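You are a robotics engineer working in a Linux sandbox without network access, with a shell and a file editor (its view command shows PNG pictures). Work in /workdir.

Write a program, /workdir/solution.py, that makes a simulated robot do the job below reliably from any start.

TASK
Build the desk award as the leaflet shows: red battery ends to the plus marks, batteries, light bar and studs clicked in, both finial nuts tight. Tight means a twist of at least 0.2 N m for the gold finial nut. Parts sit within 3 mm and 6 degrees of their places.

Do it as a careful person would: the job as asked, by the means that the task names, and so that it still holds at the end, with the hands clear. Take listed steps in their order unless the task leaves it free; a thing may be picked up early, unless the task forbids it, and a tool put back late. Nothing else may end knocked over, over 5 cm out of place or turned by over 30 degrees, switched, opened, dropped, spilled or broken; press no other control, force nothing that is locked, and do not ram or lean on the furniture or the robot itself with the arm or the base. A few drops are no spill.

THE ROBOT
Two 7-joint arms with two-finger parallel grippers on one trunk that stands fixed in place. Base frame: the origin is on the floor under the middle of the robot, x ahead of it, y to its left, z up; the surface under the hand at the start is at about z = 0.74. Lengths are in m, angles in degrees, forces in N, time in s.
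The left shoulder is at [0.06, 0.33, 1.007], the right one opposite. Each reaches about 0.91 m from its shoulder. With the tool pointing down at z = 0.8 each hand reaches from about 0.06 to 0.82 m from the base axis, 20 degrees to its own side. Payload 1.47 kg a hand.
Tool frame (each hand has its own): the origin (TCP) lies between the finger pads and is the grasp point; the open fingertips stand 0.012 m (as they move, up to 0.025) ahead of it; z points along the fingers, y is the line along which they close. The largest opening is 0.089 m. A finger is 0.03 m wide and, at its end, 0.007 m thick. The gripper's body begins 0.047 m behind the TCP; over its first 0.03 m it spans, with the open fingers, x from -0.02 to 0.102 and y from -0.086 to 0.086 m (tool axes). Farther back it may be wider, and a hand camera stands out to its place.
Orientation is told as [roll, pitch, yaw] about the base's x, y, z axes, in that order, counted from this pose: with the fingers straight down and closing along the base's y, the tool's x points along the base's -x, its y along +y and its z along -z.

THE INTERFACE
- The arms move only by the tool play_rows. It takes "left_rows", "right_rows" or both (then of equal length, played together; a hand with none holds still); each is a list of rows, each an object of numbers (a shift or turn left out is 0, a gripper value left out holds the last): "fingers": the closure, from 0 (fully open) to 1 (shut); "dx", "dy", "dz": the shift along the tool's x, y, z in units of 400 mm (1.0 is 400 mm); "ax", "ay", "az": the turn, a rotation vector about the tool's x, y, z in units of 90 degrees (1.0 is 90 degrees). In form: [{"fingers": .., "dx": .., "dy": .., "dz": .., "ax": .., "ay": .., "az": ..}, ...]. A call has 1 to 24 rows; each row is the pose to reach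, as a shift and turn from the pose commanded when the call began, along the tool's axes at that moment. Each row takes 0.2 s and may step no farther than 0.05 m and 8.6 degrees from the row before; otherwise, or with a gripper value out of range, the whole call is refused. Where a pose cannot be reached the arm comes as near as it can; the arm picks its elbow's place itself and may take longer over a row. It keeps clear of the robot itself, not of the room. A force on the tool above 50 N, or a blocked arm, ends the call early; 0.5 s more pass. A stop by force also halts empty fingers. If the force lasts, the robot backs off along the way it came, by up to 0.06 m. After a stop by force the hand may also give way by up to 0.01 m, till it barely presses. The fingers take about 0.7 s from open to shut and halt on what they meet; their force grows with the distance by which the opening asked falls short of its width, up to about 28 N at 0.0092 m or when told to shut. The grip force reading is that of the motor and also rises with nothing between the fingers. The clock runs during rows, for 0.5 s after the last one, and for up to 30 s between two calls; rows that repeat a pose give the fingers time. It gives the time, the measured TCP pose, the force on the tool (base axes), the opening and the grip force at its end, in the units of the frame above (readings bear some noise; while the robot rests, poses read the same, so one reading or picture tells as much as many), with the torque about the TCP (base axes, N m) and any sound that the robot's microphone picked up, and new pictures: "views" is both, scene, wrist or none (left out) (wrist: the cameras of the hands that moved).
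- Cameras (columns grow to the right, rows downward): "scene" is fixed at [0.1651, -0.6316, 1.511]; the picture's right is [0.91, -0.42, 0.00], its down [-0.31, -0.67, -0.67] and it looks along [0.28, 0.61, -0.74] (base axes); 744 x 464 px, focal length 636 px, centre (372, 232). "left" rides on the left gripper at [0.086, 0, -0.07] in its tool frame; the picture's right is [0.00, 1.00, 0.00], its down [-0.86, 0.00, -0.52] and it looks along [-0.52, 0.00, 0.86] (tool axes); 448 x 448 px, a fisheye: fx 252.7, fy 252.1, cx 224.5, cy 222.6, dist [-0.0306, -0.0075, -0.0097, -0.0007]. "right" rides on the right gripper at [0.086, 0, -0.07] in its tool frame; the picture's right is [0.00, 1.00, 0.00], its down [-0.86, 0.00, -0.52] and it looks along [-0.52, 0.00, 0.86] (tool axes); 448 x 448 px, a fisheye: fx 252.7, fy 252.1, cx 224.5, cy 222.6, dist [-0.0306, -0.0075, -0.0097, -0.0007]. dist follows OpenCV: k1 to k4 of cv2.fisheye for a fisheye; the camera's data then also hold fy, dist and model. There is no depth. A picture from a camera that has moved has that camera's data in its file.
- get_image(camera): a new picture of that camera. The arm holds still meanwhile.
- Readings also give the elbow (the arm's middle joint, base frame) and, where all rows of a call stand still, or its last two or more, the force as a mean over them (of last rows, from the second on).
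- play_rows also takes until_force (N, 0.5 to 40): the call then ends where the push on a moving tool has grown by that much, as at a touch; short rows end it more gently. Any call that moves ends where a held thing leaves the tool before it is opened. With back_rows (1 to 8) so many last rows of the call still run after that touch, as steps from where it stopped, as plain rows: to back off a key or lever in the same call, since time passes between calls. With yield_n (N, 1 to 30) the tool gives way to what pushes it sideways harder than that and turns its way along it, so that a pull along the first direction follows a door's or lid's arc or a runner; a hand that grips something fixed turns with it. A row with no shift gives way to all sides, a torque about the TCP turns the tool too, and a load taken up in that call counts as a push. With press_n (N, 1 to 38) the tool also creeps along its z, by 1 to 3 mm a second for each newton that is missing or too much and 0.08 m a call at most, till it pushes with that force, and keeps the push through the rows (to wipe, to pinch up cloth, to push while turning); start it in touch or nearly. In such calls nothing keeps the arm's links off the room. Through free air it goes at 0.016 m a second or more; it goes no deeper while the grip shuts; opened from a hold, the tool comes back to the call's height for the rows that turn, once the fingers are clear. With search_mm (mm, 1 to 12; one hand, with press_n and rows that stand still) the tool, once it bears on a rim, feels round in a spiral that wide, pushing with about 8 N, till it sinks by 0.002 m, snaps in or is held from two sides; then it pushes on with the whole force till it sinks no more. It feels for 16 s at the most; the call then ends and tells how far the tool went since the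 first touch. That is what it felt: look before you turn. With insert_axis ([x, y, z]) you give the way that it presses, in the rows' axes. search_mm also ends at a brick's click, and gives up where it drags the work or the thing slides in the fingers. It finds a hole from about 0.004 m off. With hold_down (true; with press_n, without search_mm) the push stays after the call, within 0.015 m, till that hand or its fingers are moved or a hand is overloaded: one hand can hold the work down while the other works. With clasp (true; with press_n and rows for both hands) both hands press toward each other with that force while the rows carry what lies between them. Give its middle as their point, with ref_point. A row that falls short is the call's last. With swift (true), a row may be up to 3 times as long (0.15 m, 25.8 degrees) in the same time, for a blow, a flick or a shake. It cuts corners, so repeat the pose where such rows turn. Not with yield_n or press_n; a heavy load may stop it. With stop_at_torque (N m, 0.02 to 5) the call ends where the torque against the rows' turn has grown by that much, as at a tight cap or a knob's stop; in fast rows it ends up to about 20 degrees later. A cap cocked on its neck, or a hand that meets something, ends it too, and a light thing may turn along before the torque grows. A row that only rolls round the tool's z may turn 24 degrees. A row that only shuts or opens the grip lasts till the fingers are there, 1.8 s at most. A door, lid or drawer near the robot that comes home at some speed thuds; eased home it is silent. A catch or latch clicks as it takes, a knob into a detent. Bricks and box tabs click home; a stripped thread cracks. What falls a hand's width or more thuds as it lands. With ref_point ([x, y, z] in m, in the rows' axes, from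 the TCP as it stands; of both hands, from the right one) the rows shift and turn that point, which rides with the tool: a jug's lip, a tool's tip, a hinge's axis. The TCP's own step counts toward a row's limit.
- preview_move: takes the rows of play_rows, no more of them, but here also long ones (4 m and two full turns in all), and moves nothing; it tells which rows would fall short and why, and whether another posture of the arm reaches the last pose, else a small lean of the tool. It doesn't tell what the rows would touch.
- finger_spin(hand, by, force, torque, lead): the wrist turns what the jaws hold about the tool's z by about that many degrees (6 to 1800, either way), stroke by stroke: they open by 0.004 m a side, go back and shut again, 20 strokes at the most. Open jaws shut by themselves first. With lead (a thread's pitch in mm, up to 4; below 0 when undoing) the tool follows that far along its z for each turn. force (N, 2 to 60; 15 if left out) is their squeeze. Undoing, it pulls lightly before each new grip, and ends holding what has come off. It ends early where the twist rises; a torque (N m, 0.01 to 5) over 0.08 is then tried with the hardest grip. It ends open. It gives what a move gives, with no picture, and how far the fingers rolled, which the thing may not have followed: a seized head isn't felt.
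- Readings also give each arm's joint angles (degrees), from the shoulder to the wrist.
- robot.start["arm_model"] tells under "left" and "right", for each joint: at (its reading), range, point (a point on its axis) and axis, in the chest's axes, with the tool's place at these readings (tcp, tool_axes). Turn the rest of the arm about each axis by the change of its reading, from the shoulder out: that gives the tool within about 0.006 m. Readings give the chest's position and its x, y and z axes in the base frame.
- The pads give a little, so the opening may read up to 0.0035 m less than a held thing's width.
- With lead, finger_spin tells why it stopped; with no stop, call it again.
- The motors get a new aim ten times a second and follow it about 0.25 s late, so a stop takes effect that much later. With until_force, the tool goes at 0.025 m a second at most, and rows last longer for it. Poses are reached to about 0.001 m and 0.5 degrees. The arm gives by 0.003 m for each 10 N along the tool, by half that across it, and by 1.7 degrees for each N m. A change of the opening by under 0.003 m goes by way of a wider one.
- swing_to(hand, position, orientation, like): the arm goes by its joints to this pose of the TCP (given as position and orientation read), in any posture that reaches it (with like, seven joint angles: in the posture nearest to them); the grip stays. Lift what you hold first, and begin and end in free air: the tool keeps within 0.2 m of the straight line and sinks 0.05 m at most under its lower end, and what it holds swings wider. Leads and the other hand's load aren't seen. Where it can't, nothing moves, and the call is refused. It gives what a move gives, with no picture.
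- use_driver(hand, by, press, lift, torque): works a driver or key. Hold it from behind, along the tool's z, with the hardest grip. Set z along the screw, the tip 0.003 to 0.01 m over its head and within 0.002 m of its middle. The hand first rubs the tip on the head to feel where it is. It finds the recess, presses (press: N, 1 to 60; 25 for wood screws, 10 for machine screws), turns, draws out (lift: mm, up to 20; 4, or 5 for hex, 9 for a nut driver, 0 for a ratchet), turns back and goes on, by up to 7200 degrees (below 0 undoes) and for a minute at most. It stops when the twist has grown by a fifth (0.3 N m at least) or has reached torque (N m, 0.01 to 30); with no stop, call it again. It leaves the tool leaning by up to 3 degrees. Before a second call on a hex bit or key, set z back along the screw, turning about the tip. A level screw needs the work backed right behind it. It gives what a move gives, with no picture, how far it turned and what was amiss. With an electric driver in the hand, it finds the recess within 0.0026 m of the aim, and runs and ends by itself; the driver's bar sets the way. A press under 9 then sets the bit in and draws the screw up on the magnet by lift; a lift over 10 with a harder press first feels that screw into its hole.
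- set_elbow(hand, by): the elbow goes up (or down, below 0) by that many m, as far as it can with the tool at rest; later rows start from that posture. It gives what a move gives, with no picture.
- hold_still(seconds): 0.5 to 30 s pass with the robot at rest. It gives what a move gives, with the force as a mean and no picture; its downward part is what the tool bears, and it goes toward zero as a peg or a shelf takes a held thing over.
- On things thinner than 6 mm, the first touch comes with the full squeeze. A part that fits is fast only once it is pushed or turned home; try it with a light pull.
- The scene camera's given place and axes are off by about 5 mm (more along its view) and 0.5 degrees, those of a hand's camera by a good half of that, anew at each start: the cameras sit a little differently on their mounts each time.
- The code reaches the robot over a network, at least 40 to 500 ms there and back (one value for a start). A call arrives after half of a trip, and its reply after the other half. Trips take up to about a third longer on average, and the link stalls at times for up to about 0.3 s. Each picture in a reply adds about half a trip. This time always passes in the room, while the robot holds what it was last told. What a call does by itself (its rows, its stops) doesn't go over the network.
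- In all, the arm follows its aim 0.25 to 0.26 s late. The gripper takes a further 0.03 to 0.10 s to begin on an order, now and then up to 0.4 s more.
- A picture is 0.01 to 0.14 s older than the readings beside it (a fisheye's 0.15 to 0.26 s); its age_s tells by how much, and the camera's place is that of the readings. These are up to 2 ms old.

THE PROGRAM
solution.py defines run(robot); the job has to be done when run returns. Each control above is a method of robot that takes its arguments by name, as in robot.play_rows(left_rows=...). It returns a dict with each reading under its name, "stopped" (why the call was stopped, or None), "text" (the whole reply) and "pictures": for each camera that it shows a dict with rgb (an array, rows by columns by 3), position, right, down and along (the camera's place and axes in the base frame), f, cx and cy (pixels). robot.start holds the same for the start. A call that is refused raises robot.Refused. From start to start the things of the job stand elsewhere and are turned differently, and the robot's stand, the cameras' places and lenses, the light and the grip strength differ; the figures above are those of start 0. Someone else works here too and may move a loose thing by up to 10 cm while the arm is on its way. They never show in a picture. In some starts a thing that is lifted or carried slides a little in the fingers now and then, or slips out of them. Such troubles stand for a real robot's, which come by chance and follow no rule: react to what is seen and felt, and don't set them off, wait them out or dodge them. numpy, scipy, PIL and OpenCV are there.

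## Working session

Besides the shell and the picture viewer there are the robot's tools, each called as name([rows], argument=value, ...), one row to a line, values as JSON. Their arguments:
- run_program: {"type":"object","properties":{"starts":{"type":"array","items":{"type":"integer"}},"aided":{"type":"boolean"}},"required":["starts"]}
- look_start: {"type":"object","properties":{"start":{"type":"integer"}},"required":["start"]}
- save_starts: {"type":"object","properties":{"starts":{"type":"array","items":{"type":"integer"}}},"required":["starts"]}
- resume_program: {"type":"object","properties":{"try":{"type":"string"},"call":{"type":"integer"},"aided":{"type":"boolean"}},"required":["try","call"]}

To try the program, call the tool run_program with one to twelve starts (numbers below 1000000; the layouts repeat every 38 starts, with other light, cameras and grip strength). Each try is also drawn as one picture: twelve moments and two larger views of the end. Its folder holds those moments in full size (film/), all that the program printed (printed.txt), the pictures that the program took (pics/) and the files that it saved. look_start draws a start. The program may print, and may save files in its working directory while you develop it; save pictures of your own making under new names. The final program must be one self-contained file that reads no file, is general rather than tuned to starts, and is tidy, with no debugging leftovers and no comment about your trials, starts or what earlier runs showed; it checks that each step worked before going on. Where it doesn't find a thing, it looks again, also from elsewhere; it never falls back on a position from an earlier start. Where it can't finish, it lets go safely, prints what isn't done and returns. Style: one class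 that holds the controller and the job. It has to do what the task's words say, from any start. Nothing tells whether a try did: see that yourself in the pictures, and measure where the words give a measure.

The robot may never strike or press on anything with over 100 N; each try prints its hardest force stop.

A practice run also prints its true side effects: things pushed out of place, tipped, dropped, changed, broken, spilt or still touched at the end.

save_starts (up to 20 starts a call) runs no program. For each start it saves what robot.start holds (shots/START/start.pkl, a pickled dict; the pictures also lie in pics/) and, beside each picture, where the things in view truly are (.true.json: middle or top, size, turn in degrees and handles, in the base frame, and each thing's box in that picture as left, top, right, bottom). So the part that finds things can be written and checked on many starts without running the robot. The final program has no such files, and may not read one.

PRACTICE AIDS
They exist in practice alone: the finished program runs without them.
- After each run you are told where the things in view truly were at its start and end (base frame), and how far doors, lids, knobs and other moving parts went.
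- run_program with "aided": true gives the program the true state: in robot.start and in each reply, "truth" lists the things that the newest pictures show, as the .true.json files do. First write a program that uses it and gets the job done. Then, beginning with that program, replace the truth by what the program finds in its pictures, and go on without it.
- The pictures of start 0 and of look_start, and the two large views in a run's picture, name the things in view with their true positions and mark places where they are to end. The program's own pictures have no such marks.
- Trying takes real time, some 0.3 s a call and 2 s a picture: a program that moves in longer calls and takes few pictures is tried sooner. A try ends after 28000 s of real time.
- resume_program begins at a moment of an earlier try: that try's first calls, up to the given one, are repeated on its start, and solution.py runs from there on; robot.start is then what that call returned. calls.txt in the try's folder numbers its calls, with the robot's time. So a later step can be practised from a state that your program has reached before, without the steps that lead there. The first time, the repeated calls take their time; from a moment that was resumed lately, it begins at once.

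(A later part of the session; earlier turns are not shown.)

```bash
cd /workdir; cat src/g_hold.py src/h_fit.py
```

```text
    # ------------------------------------------------------------ taking and setting down

    def study(self, step):
        """A plan for the step whose part has just been measured from close by."""
        for _ in range(4):
            self.seek(step[0])
            parts = [part for part in self.loose if part.name == step[0]]
            if not parts:
                raise RuntimeError('no %s is to be seen' % step[0])
            parts = [part for part in parts if self.sits(step, part, 12, 8)] or parts
            plan = self.intent = self.plan(step, parts)
            if not plan:
                for part in parts:
                    self.review(self.views_over(part.pose[:3, 3]), part)
                continue
            self.use(plan.hand)
            views = self.close_views(plan.hand, plan.poses[0] @ plan.grip, plan.openings[0])
            self.review(views, plan.part)
            shift, turn = self.misfit(plan.part, plan.poses[0])
            as_thought = self.is_among(plan.part, self.loose) and length(shift) < 10 and turn < 25
            if as_thought and self.shows(views[-1], plan.part) and not (self.spots and self.missing()):
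                relief = self.relief(plan.part)
                stops = [self.source(plan.part, relief), SimpleNamespace(**{**vars(plan.stops[1]), 'relief': relief})]
                plan = self.choose(plan.hand, plan.part, stops, plan.cost + 5)
                if plan:
                    plan.views, self.intent = views, plan
                    return plan
        raise RuntimeError('no way is seen to take the %s' % step[0])

    def pick(self, plan):
        hand, part, tool = plan.hand, plan.part, plan.poses[0] @ plan.grip
        self.travel(hand, tool @ frame(-25 * Z), plan.openings[0])
        view = self.reach_round(plan)
        part.pose = self.twin_nearest(part, part.pose, plan.poses[0])
        if not self.shows(view, part):
            raise RuntimeError('the %s is not between the fingers' % part.name)
        self.fit_edges(part, plan.views + [view], FIRM, (3, 2, 1.5))
        self.grasp(plan)
        self.forget(part)

    def reach_round(self, plan):
        """Slides the open fingers gently round the part and returns a picture from there."""
        hand, tool = plan.hand, plan.poses[0] @ plan.grip
        reply = self.play(hand, [tool @ frame(-8 * Z), tool @ frame(-4 * Z), tool], stride=5, until_force=5)
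        if reply['stopped'] and carry(inverse(self.tool(hand)), tool[:3, 3])[2] > 3.5:
            raise RuntimeError('the fingers meet something on their way to the %s' % plan.part.name)
        if not reply['stopped']:
            self.settle(hand, tool, 0.6)
        return self.look(hand)

    def grasp(self, plan):
        hand, part = plan.hand, plan.part
        self.play(hand, [self.tool(hand)] * 4, opening=0)
        if not -4 < self.opening(hand) - plan.width < 2.5:
            raise RuntimeError('the fingers have not closed on the %s' % part.name)
        planned, seen = inverse(plan.grip), inverse(self.tool(hand)) @ part.pose
        part.grip = self.slid(planned, *(seen - planned)[[0, 2], 3], turn_of(seen @ plan.grip)[1])
        part.width, self.held[hand] = plan.width, part

    def hand_over(self, step, offer):
        """Passes the held part to the other hand and returns that hand's plan."""
        giver, part, taking = offer.hand, offer.part, self.plan_taking(step, offer)
        if not taking:
            raise RuntimeError('the %s cannot be passed on' % part.name)
        self.hover(giver, offer.poses[1], 0)
        self.settle(giver, offer.poses[1] @ inverse(part.grip), 0.6)
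        tool = taking.poses[0] @ taking.grip
        try:
            self.travel(taking.hand, tool @ frame(-70 * Z), taking.openings[0])
            self.go(taking.hand, [tool @ frame(-25 * Z)] * 2, stride=15)
            part.pose = self.tool(giver) @ part.grip
            self.fit_edges(part, [self.reach_round(taking)], FIRM, (3, 2, 1.5))
            self.grasp(taking)
        except RuntimeError:
            self.withdraw(taking.hand, taking.openings[0])
            raise
        self.held[giver], self.intent, taking.views = None, taking, []
        taking.stops, taking.poses, taking.openings = ([each[1], each[-1]] for each in (taking.stops, taking.poses, taking.openings))
        self.withdraw(giver, offer.openings[1] + 8)
        return taking

    def withdraw(self, hand, opening):
        self.play(hand, [self.tool(hand)] * 4, opening)
        self.back_off(hand, 70)
        self.park(hand)

    @staticmethod
    def slid(grip, x, z, turn):
        """A part's pose in the hand after it has slid along the pads and turned on them."""
        return frame(grip[:3, 3] + (x, 0, z), turn * Y) @ moved(grip, -grip[:3, 3])

    def gauge(self, hand, view):
        """Measures in a picture how the held part now sits between the fingers."""
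        load, axes = self.held[hand], view.tool[:3, :3]
        if self.opening(hand) < load.width - 4.5:
            raise RuntimeError('the %s has slipped out' % load.name)
        load.pose = known = view.tool @ load.grip
        clues = self.clues([view], load.solid, load)

        def merit(poses, points):
            backed, _, filled = backing(load.solid, poses, clues, 2 * points)[:, 0]
            slides = (poses - known)[:, :3, 3] @ axes
            return backed / np.sqrt(filled + 50) * (1 - np.sum((slides / (40, 1, 70)) ** 2, 1))

        def jolt(poses, spread):
            grips, noise = inverse(view.tool) @ poses, self.random.normal(0, spread, (len(poses), 3))
            return view.tool @ np.array([self.slid(grip, *slide) for grip, slide in zip(grips, noise * (1, 1.5, 1.5))])

        likeliest = self.climb(jolt(np.tile(known, (300, 1, 1)), 3), merit, jolt, (1.2, 0.6))[0]
        firm, slipped = (SimpleNamespace(solid=load.solid, pose=pose) for pose in (known, likeliest))
        self.fit_edges(firm, [view], (0.4, 1, 0.4, 0.3, 0.7, 0.5), (3, 2, 1.5), axes)
        self.fit_edges(slipped, [view], (2, 1, 4, 0.3, 4, 0.5), (4, 3, 2, 1.5), axes, prior=known)
        seen = inverse(view.tool) @ (slipped if slipped.fit > firm.fit + 0.1 else firm).pose
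        load.grip = self.slid(load.grip, *(seen - load.grip)[[0, 2], 3], turn_of(seen @ inverse(load.grip))[1])

    def hover(self, hand, pose, height):
        """Brings the held part over a pose and measures its seat in the hand there."""
        self.gauge(hand, self.look(hand, moved(pose, height * Z) @ inverse(self.held[hand].grip)))

    def height_over(self, hand, pose):
        return (self.tool(hand) @ self.held[hand].grip - pose)[2, 3]

    def line_up(self, hand, pose, heights):
        """Brings the held part down over a pose in short steps, each of which makes up for the arm's last error."""
        for height in heights:
            if self.play(hand, [moved(pose, height * Z) @ inverse(self.held[hand].grip)], until_force=4)['stopped']:
                break

    def sink(self, hand, pose, edges=(0,), force=5):
        """Lowers the held part till it touches or is past a pose, slowly near the heights where it may meet an edge."""
        here, poses = self.tool(hand), []
        start = height = self.height_over(hand, pose)
        while height > -4:
            height -= force / 2.5 if min(abs(height - 2 - edge) for edge in edges) < 5 else 5
            poses.append(moved(here, (height - start) * Z))
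        if poses:
            self.play(hand, poses, until_force=force)

    def let_go(self, hand, opening):
        """Takes the push off the hand, opens it and returns the part, posed where it was held."""
        for _ in range(3):
            push = np.array(self.state[hand + '_wrist_force'])
            if length(push) > 3:
                self.play(hand, [moved(self.tool(hand), push * (0.1, 0.1, 0.35))] * 4)
        part, self.held[hand] = self.held[hand], None
        part.pose = self.tool(hand) @ part.grip
        self.loose.append(part)
        self.play(hand, [self.tool(hand)] * 4, opening)
        return part

    def back_off(self, hand, distance=45, **options):
        """Draws the empty hand back along its fingers."""
        return self.play(hand, [self.tool(hand) @ frame(-distance * Z)] * 3, stride=12, **options)

    def set_down(self, hand, pose, opening, height=25):
        self.hover(hand, pose, height)
        self.line_up(hand, pose, (12, 7))
        self.sink(hand, pose, force=3)
        part = self.let_go(hand, opening)
        if self.kit[part.name].rights_itself:
            part.pose = self.settled(part, part.pose)
        self.back_off(hand)

    # ------------------------------------------------------------ fitting

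    def press(self, hand, force, turn=0, **options):
        """Pushes straight down with this force, turning clockwise meanwhile if asked."""
        here = self.tool(hand)
        turned = frame(here[:3, 3], -turn * Z) @ moved(here, -here[:3, 3])
        down = [float(part) for part in -here[2, :3]]
        return self.play(hand, [here] * 5 + [turned] * 2, press_n=force, insert_axis=down, **options)

    def has_clicked(self):
        return self.heard.rfind('snap') > self.heard.rfind('pop')

    def place_of(self, step, part):
        return self.twin_nearest(part, self.goal(step), part.pose)

    def misfit(self, part, pose):
        """How far a part is shifted and turned from a pose, leaving aside turns that make no difference."""
        turn = turn_of(inverse(self.twin_nearest(part, pose, part.pose)) @ part.pose) * (1 - self.kit[part.name].spins)
        return (part.pose - pose)[:3, 3], np.abs(turn).max()

    def sits(self, step, part, height, aside=4.5):
        """Whether a part is in its place, or straight over it by no more than this height."""
        shift, turn = self.misfit(part, self.goal(step))
        return length(shift[:2]) < aside and shift[2] < height and turn < 10

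    def insert(self, step, plan):
        """Lowers the held part into its place, and starts afresh from above if it does not find the way in."""
        hand, seat, kind, entry = plan.hand, plan.poses[1], self.kit[step[0]], self.entry(step)
        taken = plan.part.grip
        for _ in range(2):
            self.hover(hand, seat, entry + 14)
            doubt = max(0, (plan.part.grip - taken)[2, 3])
            lower = self.slide_in if kind.in_grooves else self.edge_in if any(kind.rolls) else self.drop_in
            if lower(hand, seat, entry, doubt):
                return
            self.play(hand, [moved(self.tool(hand), (entry + 14 - self.height_over(hand, seat)) * Z)], stride=8)
        raise RuntimeError('the %s does not go in' % step[0])

    def drop_in(self, hand, seat, entry, doubt):
        """Lowers a part, feeling round where it meets an edge; it may be held higher than it seems by the doubt."""
        load = self.held[hand]
        kind = self.kit[load.name]
        self.line_up(hand, seat, entry + np.array([11, 8, 6, 4]))
        for searches in range(4):
            fast = kind.clicks and self.has_clicked()
            guided = searches and 'sank' in (self.press(hand, 10, search_mm=2 + searches)['stopped'] or '')
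            if length((self.tool(hand) @ load.grip - seat)[:2, 3]) > 7:
                break
            self.sink(hand, seat, (0, entry))
            if kind.clicks and self.height_over(hand, seat) < 8.5:
                self.press(hand, kind.clicks)
            if fast or self.height_over(hand, seat) + (0 if searches else doubt) <= kind.slack:
                return True
            if guided and not kind.clicks and self.height_over(hand, seat) <= kind.slack + 7:
                self.gauge(hand, self.look(hand))
                if self.height_over(hand, seat) <= kind.slack or searches > 1:
                    return True
        return kind.clicks and self.has_clicked()

    def edge_in(self, hand, seat, entry, doubt):
        """Dips the lower edge of a part that is held aslant into its slot, slides it up to the slot's wall, and lowers the rest."""
        downhill = unit(seat[:3, 2] * (1, 1, 0))
        for along in (0, -1, 1, 0, -2, 2, -3, 3):
            self.line_up(hand, seat @ frame(along * X), entry + np.array([9, 7, 5, 4]))
            self.sink(hand, seat, (0, entry), 3)
            touch = self.height_over(hand, seat)
            if touch + doubt > 2.5:
                self.play(hand, [moved(self.tool(hand), 3.5 * downhill)], stride=0.5, until_force=2.5)
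                self.sink(hand, seat, force=3.5)
            height = self.height_over(hand, seat)
            if self.has_clicked() or height + doubt < 3.2 or height < min(touch - 2.2, entry - 1):
                return True
        return False

    def slide_in(self, hand, seat, entry, doubt):
        """Lowers a long part into both grooves, too lightly to turn it between the pads.

        An end that meets a pillar shows in the wrist's torque, and the next try is made further from that pillar.
        """
        mouth, offset = moved(seat, entry * Z), np.zeros(3)
        self.line_up(hand, mouth, (11, 8))
        for sidestep in (0, 0, 1.5, 0, 0, -3, 0, 0, 0):
            self.line_up(hand, mouth @ frame(offset), (6, 4.5, 3))
            self.sink(hand, seat, (0, entry), 2.5)
            if self.height_over(hand, mouth) + doubt > -5:
                self.press(hand, 3)
            if self.height_over(hand, mouth) + doubt < -5:
                self.sink(hand, seat, force=3.5)
                if self.height_over(hand, seat) + doubt > 1.8:
                    self.press(hand, 6)
                    self.sink(hand, seat, force=3.5)
                return self.height_over(hand, seat) < 13
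            force, torque = (np.dot(self.state['%s_wrist_%s' % (hand, reading)], seat[:3, 1]) for reading in ('force', 'torque'))
            offset = np.clip(offset + (1.4 * np.sign(torque), sidestep + force / 2, 0), -3, 3)
        return False

    def push_home(self, hand, part):
        """Presses on a part with shut fingertips till it, or the light bar under it, clicks; returns pictures of it."""
        top = part.pose[:3, 3] + (carry(part.pose, part.solid.corners)[:, 2].max() - part.pose[2, 3] + tip_reach(0)) * Z
        stop = self.stop([], self.relief(part), 'fit')
        tools = [tool_pose(top, heading) for heading in range(0, 360, 10)]
        tool = min(tools, key=lambda tool: self.strain(hand, tool) + self.crowding(stop, tool, 0)[0])
        self.travel(hand, moved(tool, 12 * Z), 0)
        self.settle(hand, moved(tool, 6 * Z), 0.6)
        self.play(hand, [moved(tool, -8 * Z)], stride=2.5, until_force=5)
        for force in (14, 22, 30):
            if not self.has_clicked():
                self.press(hand, force)
        self.back_off(hand, 25)
        return self.close_views(hand, tool, 40)

    def screw(self, hand, seat):
        """Runs the held nut down its rod and tightens it."""
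        self.press(hand, 4, turn=50)
        turned = 0
        while turned < 3600:
            reply = self.call('finger_spin', hand=hand, by=600, force=15, torque=TIGHT, lead=THREAD_PITCH)
            turned += abs(reply.get('fingers rolled', 600))
            if 'rose to the torque' in (reply['stopped'] or ''):
                return
            if 'nothing' in (reply['stopped'] or ''):
                break
            here = self.tool(hand)
            self.settle(hand, tool_pose((*seat[:2, 3], here[2, 3]), heading_and_lean(here)[0]))
        raise RuntimeError('the nut does not tighten')

    def fit(self, step, plan):
        """Puts the part in its place unless it is there, makes it fast, and checks it."""
        hand, part, kind, views = plan.hand, plan.part, self.kit[step[0]], plan.views
        there = self.sits(step, part, kind.slack + (1.5 if kind.clicks else 0.4))
        if not there or step[0] == 'nut':
            if not self.held[hand]:
                self.pick(plan)
            if not there:
                self.insert(step, plan)
            if step[0] == 'nut':
                self.screw(hand, plan.poses[1])
            self.let_go(hand, max(plan.openings[1], self.opening(hand)))
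            tool = self.tool(hand)
            views = [self.look(hand), self.view_of(hand, self.back_off(hand, 40, views='wrist'))]
            views.insert(0, self.side_view(hand, tool, None))
        if (kind.clicks or kind.in_grooves) and not self.has_clicked():
            self.check(step, part, views, 7)
            views = self.push_home(hand, part)
            if kind.clicks and not self.has_clicked():
                raise RuntimeError('the %s does not click in' % step[0])
        self.check(step, part, views, 3 if kind.clicks else 2.2)
        self.forget(part)
        self.placed.append(part)
        self.intent = None

    def check(self, step, part, views, height):
        """Measures a part that has been let go and makes sure that it sits in its place, or no higher than this over it."""
        place = self.place_of(step, part)
        trials = [SimpleNamespace(solid=part.solid, pose=place @ shift) for shift in [frame()] + shifts(7)]
        fits = [self.fit_edges(trial, views, (1.5, 1.5, 1.5, 2, 2, 2), (5, 4, 3, 2, 1.5), instead_of=part) for trial in trials]
        fits[0] += 0.15
        part.pose = trials[np.argmax(fits)].pose
        if not self.shows(views[-1], part) or not self.sits(step, part, height):
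            raise RuntimeError('the %s does not sit in its place' % step[0])
```

```bash
cd /workdir; cat src/i_job.py src/z_run.py; echo -------; cat dev/epi_job.py; echo ------; cat dev/mk.sh; echo -----; cat dev/t_lost.py; cat dev/par.sh; cat dev/ed.py; cat dev/ld.py
```

```text
    # ------------------------------------------------------------ the job

    def survey(self):
        """Finds the base, learns from it how the cameras sit on the hands, and finds the parts."""
        views = [view for hand in HANDS for view in self.survey_views(hand)]
        self.cast = {hand: mat_tint([view for view in views if view.hand == hand]) for hand in HANDS}
        if self.find_base(views) < 0.3:
            self.base.pose = None
            raise RuntimeError('the base is not to be seen')
        views += [view for hand in HANDS[::-1] for view in self.base_views(hand)]
        self.fit_edges(self.base, views, (10, 10, 0.1, 0.01, 0.01, 1), (4, 3, 2, 2, 1.5, 1.5), mounts=True)
        self.gather(views)

    def seek(self, name):
        """Looks for lost parts where they were last known, and all over the bench if none of this kind is left."""
        while self.spots and self.missing():
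            self.review(self.views_over(self.spots.pop()))
        self.spots = []
        for hand in HANDS[::SIDE['left' if name in ('cover', 'rail', 'name panel', 'blue panel') else 'right']]:
            if not any(part.name == name for part in self.loose):
                self.review(self.survey_views(hand))
        for x, y in ((-170, 0), (0, 0), (-130, 300), (-130, -300), (120, 330), (60, -450)):
            if not any(part.name == name for part in self.loose):
                self.review(self.views_over(carry(self.base.pose, (x, y, -30))))

    def follow_base(self, hand):
        """Measures the base anew; if the mat has been pushed, all that is on it moves along on the map."""
        base = SimpleNamespace(solid=self.base.solid, pose=self.base.pose)
        self.fit_edges(base, self.base_views(hand), (5, 5, 0.1, 0.01, 0.01, 1), (8, 6, 4, 3, 2, 1.5), instead_of=self.base)
        change = base.pose @ inverse(self.base.pose)
        self.dbg = base.fit, length(carry(base.pose - self.base.pose, base.solid.corners)).max()
        if base.fit > 0.4 and length(carry(base.pose - self.base.pose, base.solid.corners)).max() > 2:
            for thing in [part for part in self.loose if self.ground(part.pose[:3, 3]) > TABLE_TOP] + self.placed + [self.base]:
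                thing.pose = change @ thing.pose

    def recover(self):
        """After a setback: puts back what is still in hand, notes what is lost, and gets the hand clear."""
        plan = self.intent
        if not plan:
            return
        hand, load = plan.hand, self.held[plan.hand]
        at_base = length((self.tool(hand) - self.base.pose)[:2, 3]) < 130
        self.failed[hand] += [pose @ plan.grip for pose in plan.poses]
        if load:
            self.play(hand, [self.tool(hand)] * 4, opening=0)
        if load and self.opening(hand) > load.width - 4.5:
            self.set_down(hand, plan.poses[0], plan.openings[0], 70)
        else:
            self.held[hand] = None
            self.spots += [self.tool(hand)[:3, 3]] if load else []
            self.play(hand, [self.tool(hand)] * 4, max(plan.openings[1], self.opening(hand)))
            self.back_off(hand)
        self.intent = None
        if at_base:
            self.follow_base(hand)

    def carry_out(self, step):
        """Does one step of the leaflet, trying again after setbacks."""
        self.failed, trouble = {hand: [] for hand in HANDS}, None
        if self.kit[step[0]].clicks:
            self.heard = ''
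        for _ in range(16):
            try:
                self.recover()
                plan = self.study(step)
                if plan.stops[1].kind == 'fit' or self.sits(step, plan.part, 3):
                    return self.fit(step, plan)
                self.pick(plan)
                if plan.stops[1].kind == 'offer':
                    plan = self.hand_over(step, plan)
                if plan.stops[1].kind == 'fit':
                    return self.fit(step, plan)
                self.set_down(plan.hand, plan.poses[1], plan.openings[1])
                self.intent = None
            except (RuntimeError, self.robot.Refused) as setback:
                trouble = setback
                self.note(step, setback)
        raise RuntimeError(trouble or 'the %s cannot be brought to its place' % step[0])

    def note(self, step, setback):
        print('Setback with the %s: %s' % (step[0], str(setback).split(';')[0]))

    def build(self):
        try:
            self.survey()
            while len(self.placed) < len(STEPS):
                self.carry_out(STEPS[len(self.placed)])
            print('The award is built.' if self.has_clicked() else 'Not done: a part has come unclicked under the others.')
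        except (RuntimeError, self.robot.Refused) as trouble:
            print('Stopped: %s. Not done: %s.' % (trouble, ', '.join(step[0] for step in STEPS[len(self.placed):])))
        for tidy_up in [self.recover] + [functools.partial(self.park, hand) for hand in HANDS]:
            try:
                tidy_up()
            except (RuntimeError, self.robot.Refused) as trouble:
                print('The hands are not both free and at rest: %s' % trouble)


def run(robot):
    AwardBuilder(robot).build()
-------
def R(x,n=1): return str(np.round(np.array(x,float),n).tolist()).replace(' ','')
FULL=STEPS[:]
class Job(Dev):
    def true(s,name,pos):
        c=[t for t in s.truth or [] if tname(t)==name]
        if c:
            t=min(c,key=lambda t:length(1000*np.array(t['centre'])-pos)); return 1000*np.array(t['centre']),t
        return None,None
    def err(s,p,pose=None,axes=np.eye(3)):
        pose=p.pose if pose is None else pose
        c,t=s.true(p.name,pose[:3,3])
        return '' if t is None else 'err%s ty%d,%d'%(R((pose[:3,3]-c)@axes),t['yaw'],t['tilt'])
    def view_of(s,hand,reply):
        s.truth=reply.get('truth'); v=super().view_of(hand,reply)
        pickle.dump(dict(n=v.number,mount=s.mount,cast=s.cast,base=s.base.pose,loose=[(p.name,p.pose) for p in s.loose],placed=[(p.name,p.pose) for p in s.placed],held={h:p and (p.name,p.grip,p.width) for h,p in s.held.items()}),s.wf); s.wf.flush()
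        return v
    def T(s): return 't%d c%d v%d'%(s.state['t'],s.n,s.nv)
    def survey_views(s,h): s.tag='survey'; return super().survey_views(h)
    def base_views(s,h): s.tag='base'; return super().base_views(h)
    def views_over(s,spot): s.tag='over'; log('  over',R(spot,0),s.missing(),s.T()); return super().views_over(spot)
    def close_views(s,*a): s.tag='close'; return super().close_views(*a)
    def gather(s,views):
        n=len(s.loose); super().gather(views)
        for p in s.loose[n:]: log('  found',p.name,R(p.pose[:3,3],0),'y%d t%d s%.2f f%.2f'%(bearing(p.pose[:3,0]),slant(p.pose[:3,2]),p.share,p.fit))
        if s.missing(): log('  MISSING',s.missing())
    def search(s,name,views,old=None,decoy=None):
        f=super().search(name,views,old,decoy)
        if old: log('  re',name,*(('d'+R((f.pose-old.pose)[:3,3]),'y%d t%d s%.2f f%.2f'%(bearing(f.pose[:3,0]),slant(f.pose[:3,2]),f.share,f.fit),s.err(f)) if f else ('LOST',R(old.pose[:3,3],0))),'v%d'%s.nv)
        return f
    def carry_out(s,step):
        log('STEP',step[0],step[1][1],s.T(),'cpu%d'%time.process_time())
        if 'DROP' not in globals(): return super().carry_out(step)
        s.armed=s.rng.random()<DROP and not (step[0]=='cover' and len(s.placed)==0)
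        try: super().carry_out(step)
        except RuntimeError as e:
            log('  GIVEUP',e); s.recover()
            gone={'blue panel':('blue panel','rail','name panel'),'rail':('rail','name panel'),'cover':('cover','stud'),'beam':('beam','crest','nut'),'pillar':[x[0] for x in STEPS]}.get(step[0],())
            STEPS[len(s.placed):]=[x for x in STEPS[len(s.placed)+1:] if x[0] not in gone]; s.heard+=' snap'
    def pick(s,p):
        s.tag='pick'
        log('  plan',p.hand,p.stops[1].kind.replace('rest','relay'),'%.1f'%p.cost,R(p.poses[0][:3,3],0),'>',R(p.poses[1][:3,3],0),'lean',R([slant(-(q@p.grip)[:3,2]) for q in p.poses],0),'head',R([heading_and_lean(q@p.grip)[0] for q in p.poses],0),'grip',R(p.grip[:3,3],0),p.openings)
        super().pick(p); log('  held w%.1f'%s.opening(p.hand),R((p.part.grip-inverse(p.grip))[:3,3]),s.T())
    def hand_over(s,st,o):
        s.tag='pass'; t=super().hand_over(st,o)
        log('  passed w%.1f'%s.opening(t.hand),R((t.part.grip-inverse(t.grip))[:3,3]),'>',R(t.poses[1][:3,3],0),'grip',R(t.grip[:3,3],0),s.T()); return t
    def reach_round(s,p):
        try: return super().reach_round(p)
        finally:
            d=carry(inverse(s.tool(p.hand)),(p.poses[0]@p.grip)[:3,3])
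            if length(d)>1: log('  reach short',R(d),'F',R(s.state[p.hand+'_wrist_force'],0),'c%d'%s.n)
    def gauge(s,h,v):
        l=s.held[h]; g=l.grip; super().gauge(h,v); A=v.tool[:3,:3]
        log('  gauge',R([*(l.grip-g)[[0,2],3],turn_of(l.grip@inverse(g))[1]]),s.err(l,v.tool@g,A),'v%d'%v.number)
    def hover(s,*a): s.tag='hover'; super().hover(*a); s.tag='in'
    def sink(s,h,pose,*a,**k):
        super().sink(h,pose,*a,**k); s.seat_=pose
        log('  sink',R((s.tool(h)@s.held[h].grip-pose)[:3,3]),'F',R(s.state[h+'_wrist_force'],0),'c%d'%s.n)
    def press(s,h,f,**k):
        r=super().press(h,f,**k)
        log('  press',f,k or '',R((s.tool(h)@s.held[h].grip-s.seat_)[:3,3]) if s.held[h] else R(s.tool(h)[:3,3]),'F',R(s.state[h+'_wrist_force'],0),'M',R(s.state[h+'_wrist_torque'][:2],2),'c%d'%s.n); return r
    def check(s,step,p,views,hh):
        try: super().check(step,p,views,hh)
        finally:
            c,t=s.true(p.name,p.pose[:3,3]); g=s.place_of(step,p)
            log('  check',R((p.pose-g)[:3,3]),R(turn_of(p.pose@inverse(g)),0),'f%.2f s%.2f'%(s.fit_edges(SimpleNamespace(solid=p.solid,pose=p.pose),views,FIRM,(1.5,),instead_of=p),(lambda b,t:b/(t+30))(*s.colours_for(p,views[-1]))),'' if t is None else 'TRUE%s y%d t%d'%(R(c-(s.base.pose@frame(step[1]))[:3,3]),t['yaw'],t['tilt']),'v%d'%s.nv)
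    def follow_base(s,h): s.tag='base'; super().follow_base(h); log('  base',R(s.dbg,2),s.T())
    def let_go(s,h,o):
        n=s.n; f=s.state[h+'_wrist_force']; p=super().let_go(h,o)
        if s.n>n+1: log('  eased',s.n-n-1,R(f,0),R(s.state[h+'_wrist_force'],0))
        return p
    def note(s,step,e): log('  SETBACK',str(e)[:140],s.T())
    armed=False
    def missing(s):
        keep=STEPS[:]; STEPS[:]=FULL
        try: return super().missing()
        finally: STEPS[:]=keep
    def call(s,control,**k):
        h=[h for h in HANDS if s.held[h] and len(k.get(h+'_rows',()))>=5]
        if s.armed and h and s.tag=='hover':
            h=h[0]; rows=k[h+'_rows']; s.armed=False; j=1 if s.rng.random()<.15 else int(s.rng.integers(1,max(2,len(rows)-2)))
            rows=[dict(r,fingers=float(max(0,1-(s.held[h].width+16)/WIDEST))) if i>=j else r for i,r in enumerate(rows[:j+4])]
            s.call('play_rows',**{h+'_rows':rows}); s.play(h,[s.tool(h)]*4,0); log('  DROP row',j,'of',len(k[h+'_rows']))
            return dict(s.state,stopped='FORCED: left the tool')
        r=AwardBuilder.call(s,control,**k); s.n+=1; st=r['stopped'] or ''
        x=[str(r[a]) if a=='heard' else '%s=%s'%(a[:50],str(r[a])[:150]) for a in r if a in('heard','fingers rolled') or control!='set_elbow' and ('out of reach' in a or 'short' in a)]
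        if x or st and 'as was asked' not in st: log('   >>',s.n,st.split(';')[0][-70:],*x,*([R(s.tool(k['hand'])[:3,3]),s.state[k['hand']+'_orientation']] if control=='finger_spin' else []))
        return r
def run(robot):
    import gc
    n=int(os.getcwd().split('start')[-1].split('_')[0])
    if globals().get('ONLY'): STEPS[:]=[STEPS[k] for k in (ONLY(n) if callable(ONLY) else ONLY)]
    b=Job(robot); b.rng=np.random.default_rng(n); b.wf=open('world.pkl','wb')
    if 'RES' in globals():
        f=open('/workdir/runs/%03d_start%d/world.pkl'%RES[:2],'rb')
        for _ in range(RES[2]+1): w=pickle.load(f)
        b.mount,b.cast,b.base.pose=w['mount'],w['cast'],w['base']
        mk=lambda n,p:SimpleNamespace(name=n,solid=b.kit[n].solid,pose=p)
        b.loose=[mk(*x) for x in w['loose']]; b.placed=[mk(*x) for x in w['placed']]
        b.survey=lambda:None; b.heard='snap'
        if 'UPTO' in globals(): STEPS[UPTO:]=[]
    try:
        if 'EXP' in globals(): exec(open('/workdir/dev/exp_%s.py'%EXP).read(),globals()); experiment(b)
        else: b.build()
    except Exception: log(traceback.format_exc()); raise
    log('END',len(b.placed),b.T(),'cpu%d'%time.process_time())
------
#!/bin/bash
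# mk.sh [epilogue]  -> solution.py
cd /workdir
if [ -z "$1" ]; then cat src/[a-z]_*.py > solution.py
else (echo "import os; os.environ['OMP_NUM_THREADS']=os.environ['OPENBLAS_NUM_THREADS']='1'"; cat src/[a-y]_*.py dev/devbase.py dev/epi_$1.py; [ -n "$2" ] && echo "ONLY=$2") > solution.py; fi
python -m py_compile solution.py && wc -l solution.py
-----
# offline: redo every search for the step's part after a drop in a stress run; compare with the truth
exec(open('/workdir/dev/ld.py').read()); import re
run=int(sys.argv[2]) if len(sys.argv)>2 else 25
def cases(st):
    txt=open('/workdir/runs/%03d_start%d/log.txt'%(run,st)).read(); out=[]
    for blk in re.split(r'^STEP ',txt,flags=re.M)[1:]:
        name=re.match(r'([a-z ]+) -?\d',blk).group(1)
        for m in list(re.finditer(r'left the tool.* v(\d+)',blk))[:2]: out.append((name,int(m.group(1))))
    return out
def truth(name,views,pos):
    c=[t for v in views for t in v.truth or [] if tname(t)==name]
    return min(c,key=lambda t:length(1000*np.array(t['centre'])-pos)) if c else None
def desc(f,views,pos):
    if not f: return 'none'
    t=truth(f.name,views,f.pose[:3,3]); s='s%.2f f%.2f'%(f.share,f.fit)
    if not t: return s+' at%s t%d'%((f.pose-b.base.pose)[:3,3].round().astype(int).tolist(),slant(f.pose[:3,2]))
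    e=f.pose[:3,3]-1000*np.array(t['centre']); dt=slant(f.pose[:3,2])-t['tilt']
    bad=length(e)>4 or abs(dt)>7 and f.name!='battery'
    return 'ok' if not bad and f.fit>.45 and f.share>.4 else s+' %s e%s t%d/%d'%('BAD' if bad else 'weak',e.round().astype(int).tolist(),slant(f.pose[:3,2]),t['tilt'])
for st in eval(sys.argv[1]):
    row=[]
    for name,n in cases(st):
        b,_=moment(run,st,n); V=list(_RUN.values())[0][0]
        k=next((i for i in range(n,min(n+6,len(V))) if V[i]['tag']=='over'),None)
        if k is None: continue
        b,_=moment(run,st,k); ids=[i for i in range(k,k+3) if V[i]['tag']=='over']; views=[getview(b,i) for i in ids]; t0=time.time()
        b.held=dict.fromkeys(HANDS); m=len(b.loose); b.gather(views); f=next((p for p in b.loose[m:] if p.name==name),None); r='%s v%d: %s'%(name,k,desc(f,views,None))
        j=next((i for i in range(k,min(k+25,len(V)-1)) if V[i]['tag']=='close'),None)
        if f and j and V[j+1]['tag']=='close':
            cv=[getview(b,j),getview(b,j+1)]
            if length(project(cv[1],f.pose[:3,3])-cv[1].centre)<170:
                g=b.search(name,cv,f); r+=' > '+desc(g,cv,None)
        if not r.endswith((': ok > ok',': ok')): row.append(r)
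    print(st,len(cases(st)),' | '.join(row).replace(', ',','),flush=True)
#!/bin/bash
# par.sh script a b : runs starts a..b-1 on two processes
timeout 560 python $1 "range($2,$3,2)" $4 > /workdir/tmp/o1.txt 2>&1 &
timeout 560 python $1 "range($2+1,$3,2)" $4 > /workdir/tmp/o2.txt 2>&1; wait
cat /workdir/tmp/o1.txt /workdir/tmp/o2.txt | cut -c1-${W:-420}
def sub(f,a,b,n=1):
    p=f if '/' in f else 'src/'+f
    s=open(p).read(); assert s.count(a)>=1,(f,a); assert n!=1 or s.count(a)==1,(f,a,s.count(a)); open(p,'w').write(s.replace(a,b))
def method(f,name,new):
    """replace a whole def (method or function) by new text"""
    import re
    p=f if '/' in f else 'src/'+f
    s=open(p).read(); m=re.search(r'^( *)(@staticmethod\n *)?def %s\('%name,s,re.M); assert m,(f,name)
    ind=len(m.group(1)); rest=s[m.end():]
    e=re.search(r'\n\n+(?= {0,%d}\S)'%ind,rest)
    end=m.end()+e.start()+1 if e else len(s)
    open(p,'w').write(s[:m.start()]+new.lstrip('\n').rstrip()+'\n'+s[end:] if new.strip() else s[:m.start()]+s[end:].lstrip('\n'))
import os; os.environ['OMP_NUM_THREADS']=os.environ['OPENBLAS_NUM_THREADS']='1'
import pickle,glob,time,sys
_src=''.join(open(f).read() for f in sorted(glob.glob('/workdir/src/[a-y]_*.py')))
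open('/tmp/_cat.py','w').write(_src)
exec(compile(_src,'/tmp/_cat.py','exec')); exec(open('/workdir/dev/truth.py').read())
cv2.setNumThreads(1)
ALLT=pickle.load(open('/workdir/tmp/allt.pkl','rb'))
def rundir(st,run='*'): return sorted(d for d in glob.glob(f'/workdir/runs/{run}_start{st}') if os.path.exists(d+'/views.pkl'))[-1]
def load(st,run='01[0-2]',want=None):
    if run=='01[0-2]' and st in (38,39,41): run='009'
    f=open(rundir(st,run)+'/views.pkl','rb'); out=[]
    while True:
        try: d=pickle.load(f)
        except Exception: break
        if want and not want(d): continue
        d['rgb']=cv2.imdecode(d['rgb'],1); d['centre']=d['centre']-(0.5 if int(rundir(st,run).split('/')[-1][:3])<=12 else 0); out.append(SimpleNamespace(**d))
    return out
def sheet(ims,cols,path='/workdir/tmp/a.png'):
    ims=list(ims); ims+=[np.zeros_like(ims[0])]*(-len(ims)%cols)
    cv2.imwrite(path,np.vstack([np.hstack(ims[i:i+cols]) for i in range(0,len(ims),cols)])[...,::-1])
def label(im,t): return cv2.putText(np.ascontiguousarray(im),str(t),(3,13),0,.45,(0,255,255))
def prep(b,views):
    for v in views: v.smooth=cv2.GaussianBlur(v.rgb.astype(np.float32),(0,0),0.6); v.odds=None; v.masks={}
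    for h in HANDS:
        U=[v for v in views if v.hand==h and v.tag=='survey'][:4]
        if U: b.cast[h]=mat_tint(U)
    b.aim(views); return views
_B=None
def builder():
    global _B
    if _B is None: _B=AwardBuilder(SimpleNamespace(start={}))
    _B.loose,_B.placed=[],[]; _B.mount={h:np.zeros(6) for h in HANDS}; return _B
def crop(v,centre,half,zoom,things=(),others=(),b=None,gain=1.):
    c=np.clip(project(v,centre),half,447-half).round().astype(int)-half
    im=cv2.resize(np.clip(v.rgb[c[1]:c[1]+2*half,c[0]:c[0]+2*half]*gain,0,255).astype(np.uint8),None,fx=zoom,fy=zoom,interpolation=cv2.INTER_CUBIC)
    for t in things:
        s=visible_edges(v,t,[o for o in others if o is not t])
        for p in (project(v,carry(t.pose,t.solid.edge[s]))-c+.5)*zoom-.5: cv2.circle(im,tuple((p*4).round().astype(int)),4,(255,0,255),-1,shift=2)
    return im
CAL=pickle.load(open('/workdir/tmp/cal.pkl','rb')) if os.path.exists('/workdir/tmp/cal.pkl') else {}
def world(st,want=None):
    """builder with calibrated mounts and true things (index = allt index, light bar last), and the views"""
    b=builder(); V=load(st,want=want); b.base.pose,b.mount=CAL[st][0].copy(),dict(CAL[st][1]); prep(b,V)
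    tr=list(ALLT[st%38]); lb=[t for v in V for t in v.truth or [] if 'light bar' in t['name']]
    for t in tr+lb[:1]:
        n=tname(t); p=SimpleNamespace(name=n,solid=b.kit[n].solid,pose=tpose(t),t=t); b.loose.append(p)
        if t['tilt']>80: p.pose=p.pose@frame(turn=90*X)
    return b,V
def closeup(V,i,p):
    return [v for v in V if v.tag=='close %d'%i]
PAL=np.array([(0,255,0),(255,0,0),(0,80,255),(255,220,0),(255,0,255),(150,70,20),(0,255,255),(0,0,0),(0,0,0)],float)
def oddsim(o):
    return (np.einsum('cyx,ck->yxk',o.clip(0)/100.,PAL)+50*(o[:7]==0).all(0)[...,None]).clip(0,255).astype(np.uint8)
def pickles(path):
    f=open(path,'rb'); out=[]
    while True:
        try: out.append(pickle.load(f))
        except Exception: return out
_RUN={}
def moment(run,st,n):
    """builder in the state it had at view n of a job run, and that view"""
    d='/workdir/runs/%03d_start%d'%(run,st)
    if d not in _RUN: _RUN.clear(); _RUN[d]=pickles(d+'/views.pkl'),pickles(d+'/world.pkl')
    V,W=_RUN[d]; w=W[n]; b=builder(); last=W[-1]
    b.mount,b.cast,b.base.pose=dict(w['mount'] if w['base'] is not None else last['mount']),last['cast'],last['base'].copy() if w['base'] is None else w['base'].copy()
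    mk=lambda n,p,**k:SimpleNamespace(name=n,solid=b.kit[n].solid,pose=p,**k)
    b.loose=[mk(*x) for x in w['loose']]; b.placed=[mk(*x,step=s) for x,s in zip(w['placed'],STEPS)]; b.spots=[]; b.blame={}
    v=getview(b,n)
    b.held={h:x and mk(x[0],v.tool@x[1],grip=x[1],width=x[2]) for h,x in w['held'].items()}
    return b,v
def getview(b,n):
    d=dict(list(_RUN.values())[0][0][n]); d['rgb']=cv2.imdecode(d['rgb'],1); v=SimpleNamespace(**d)
    v.smooth=cv2.GaussianBlur(v.rgb.astype(np.float32),(0,0),0.6); v.odds=None; v.masks={}; b.aim([v]); return v
def oddsview(b,v):
    w=SimpleNamespace(**v.__dict__); w.rgb=oddsim(colour_odds(v,b.cast[v.hand]).reshape(9,448,448)); return w
```

```bash
cd /workdir; sed -n 286,304p src/a_geom.py; cp -r src tmp/src_025; W=700 dev/par.sh dev/t_lost.py 304 316
```

```text
def award_base():
    """The base and its two rods, about the middle of its top face."""
    return shape(
        [box((-60, 60), (-115, 115), (-30, 0), WALNUT), box(around(-8.6, 12.6), (-85, 85), (-18, -16.5), WHITE)]
        + [prism(circle(ROD_RADIUS, (31, y), 12), (-6, 137), STEEL) for y in (-75, 75)],
        [box(around(-26, 48), (-100, 100), (-16.5, 0)), box(around(31, 16.5), (-55, 55), (-6, 0))]
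        + [box(around(31, 28), around(y, 28), (-5, 0)) for y in (-75, 75)], step=6)


def tray():
    """What is fixed to the mat round the base: pegs, stands and corner stops."""
    blocks = [box(around(x + side, 5), around(y, 8), (-30, -22), MAPLE)
              for x in (-70, -120, -170) for side in (-10, 10) for y in (-176, -214)]
    blocks += [box(around(x + side, 8), around(y, span), (-30, top), MAPLE)
               for x, y, span, apart, top in ((5, 250, 100, 7.5, -22), (75, 250, 100, 7.5, -18), (25, -330, 30, 9.5, -20))
               for side in (-apart, apart)]
    blocks += [box((x * sx, 70.5 * sx), (y * sy, 125.5 * sy), (-30, -22), MAPLE)
               for sx in (-1, 1) for sy in (-1, 1) for x, y in ((60.5, 90.5), (35.5, 115.5))]
    return shape(blocks, step=5)
304 10 blue panel v58: none | blue panel v87: s0.65 f0.54 BAD e[2,-1,-14] t89/85 > s0.50 f0.30 BAD e[1,-1,-14] t90/85
306 3 
308 2 light bar v29: s0.86 f0.74 at[21,179,-23] t89 > s0.62 f0.60 at[21,179,-22] t90
310 4 blue panel v100: s0.71 f0.50 BAD e[0,-1,-9] t89/73 > s0.62 f0.41 BAD e[1,-2,-9] t90/73
312 7 battery v22: s0.72 f0.55 BAD e[-1,1,14] t0/65 > s0.53 f0.34 BAD e[-2,-1,14] t0/65 | battery v176: s0.42 f0.54 BAD e[-1,9,3] t88/43 | stud v408: s0.87 f0.49 BAD e[2,3,-3] t102/179 | stud v652: s0.92 f0.49 BAD e[1,1,7] t122/180 > s0.74 f0.34 BAD e[5,4,7] t90/180
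314 7 blue panel v60: s0.63 f0.47 BAD e[2,-1,-12] t89/67 > s0.73 f0.43 BAD e[1,-1,-12] t89/67
305 8 light bar v29: none | pillar v218: s0.71 f0.49 BAD e[15,-15,-40] t92/41 > s0.74 f0.66 BAD e[0,3,1] t144/41 | nut v489: ok > s0.06 f0.77 weak e[0,1,0] t0/0
307 6 light bar v35: none | beam v639: none
309 4 battery v42: s0.68 f0.46 BAD e[1,2,10] t0/114 > s0.61 f0.45 BAD e[-1,2,10] t0/114 | cover v156: s0.71 f0.51 BAD e[0,4,-6] t1/32 | stud v223: s0.89 f0.59 BAD e[0,1,1] t117/180
311 8 light bar v26: none | blue panel v603: ok > s0.85 f0.35 weak e[-2,-1,0] t0/5
313 9 light bar v29: none | pillar v458: ok > s0.21 f0.85 weak e[0,0,1] t36/37 | pillar v474: none | blue panel v506: none
315 3 stud v60: s0.66 f0.61 BAD e[-4,0,2] t0/24
```

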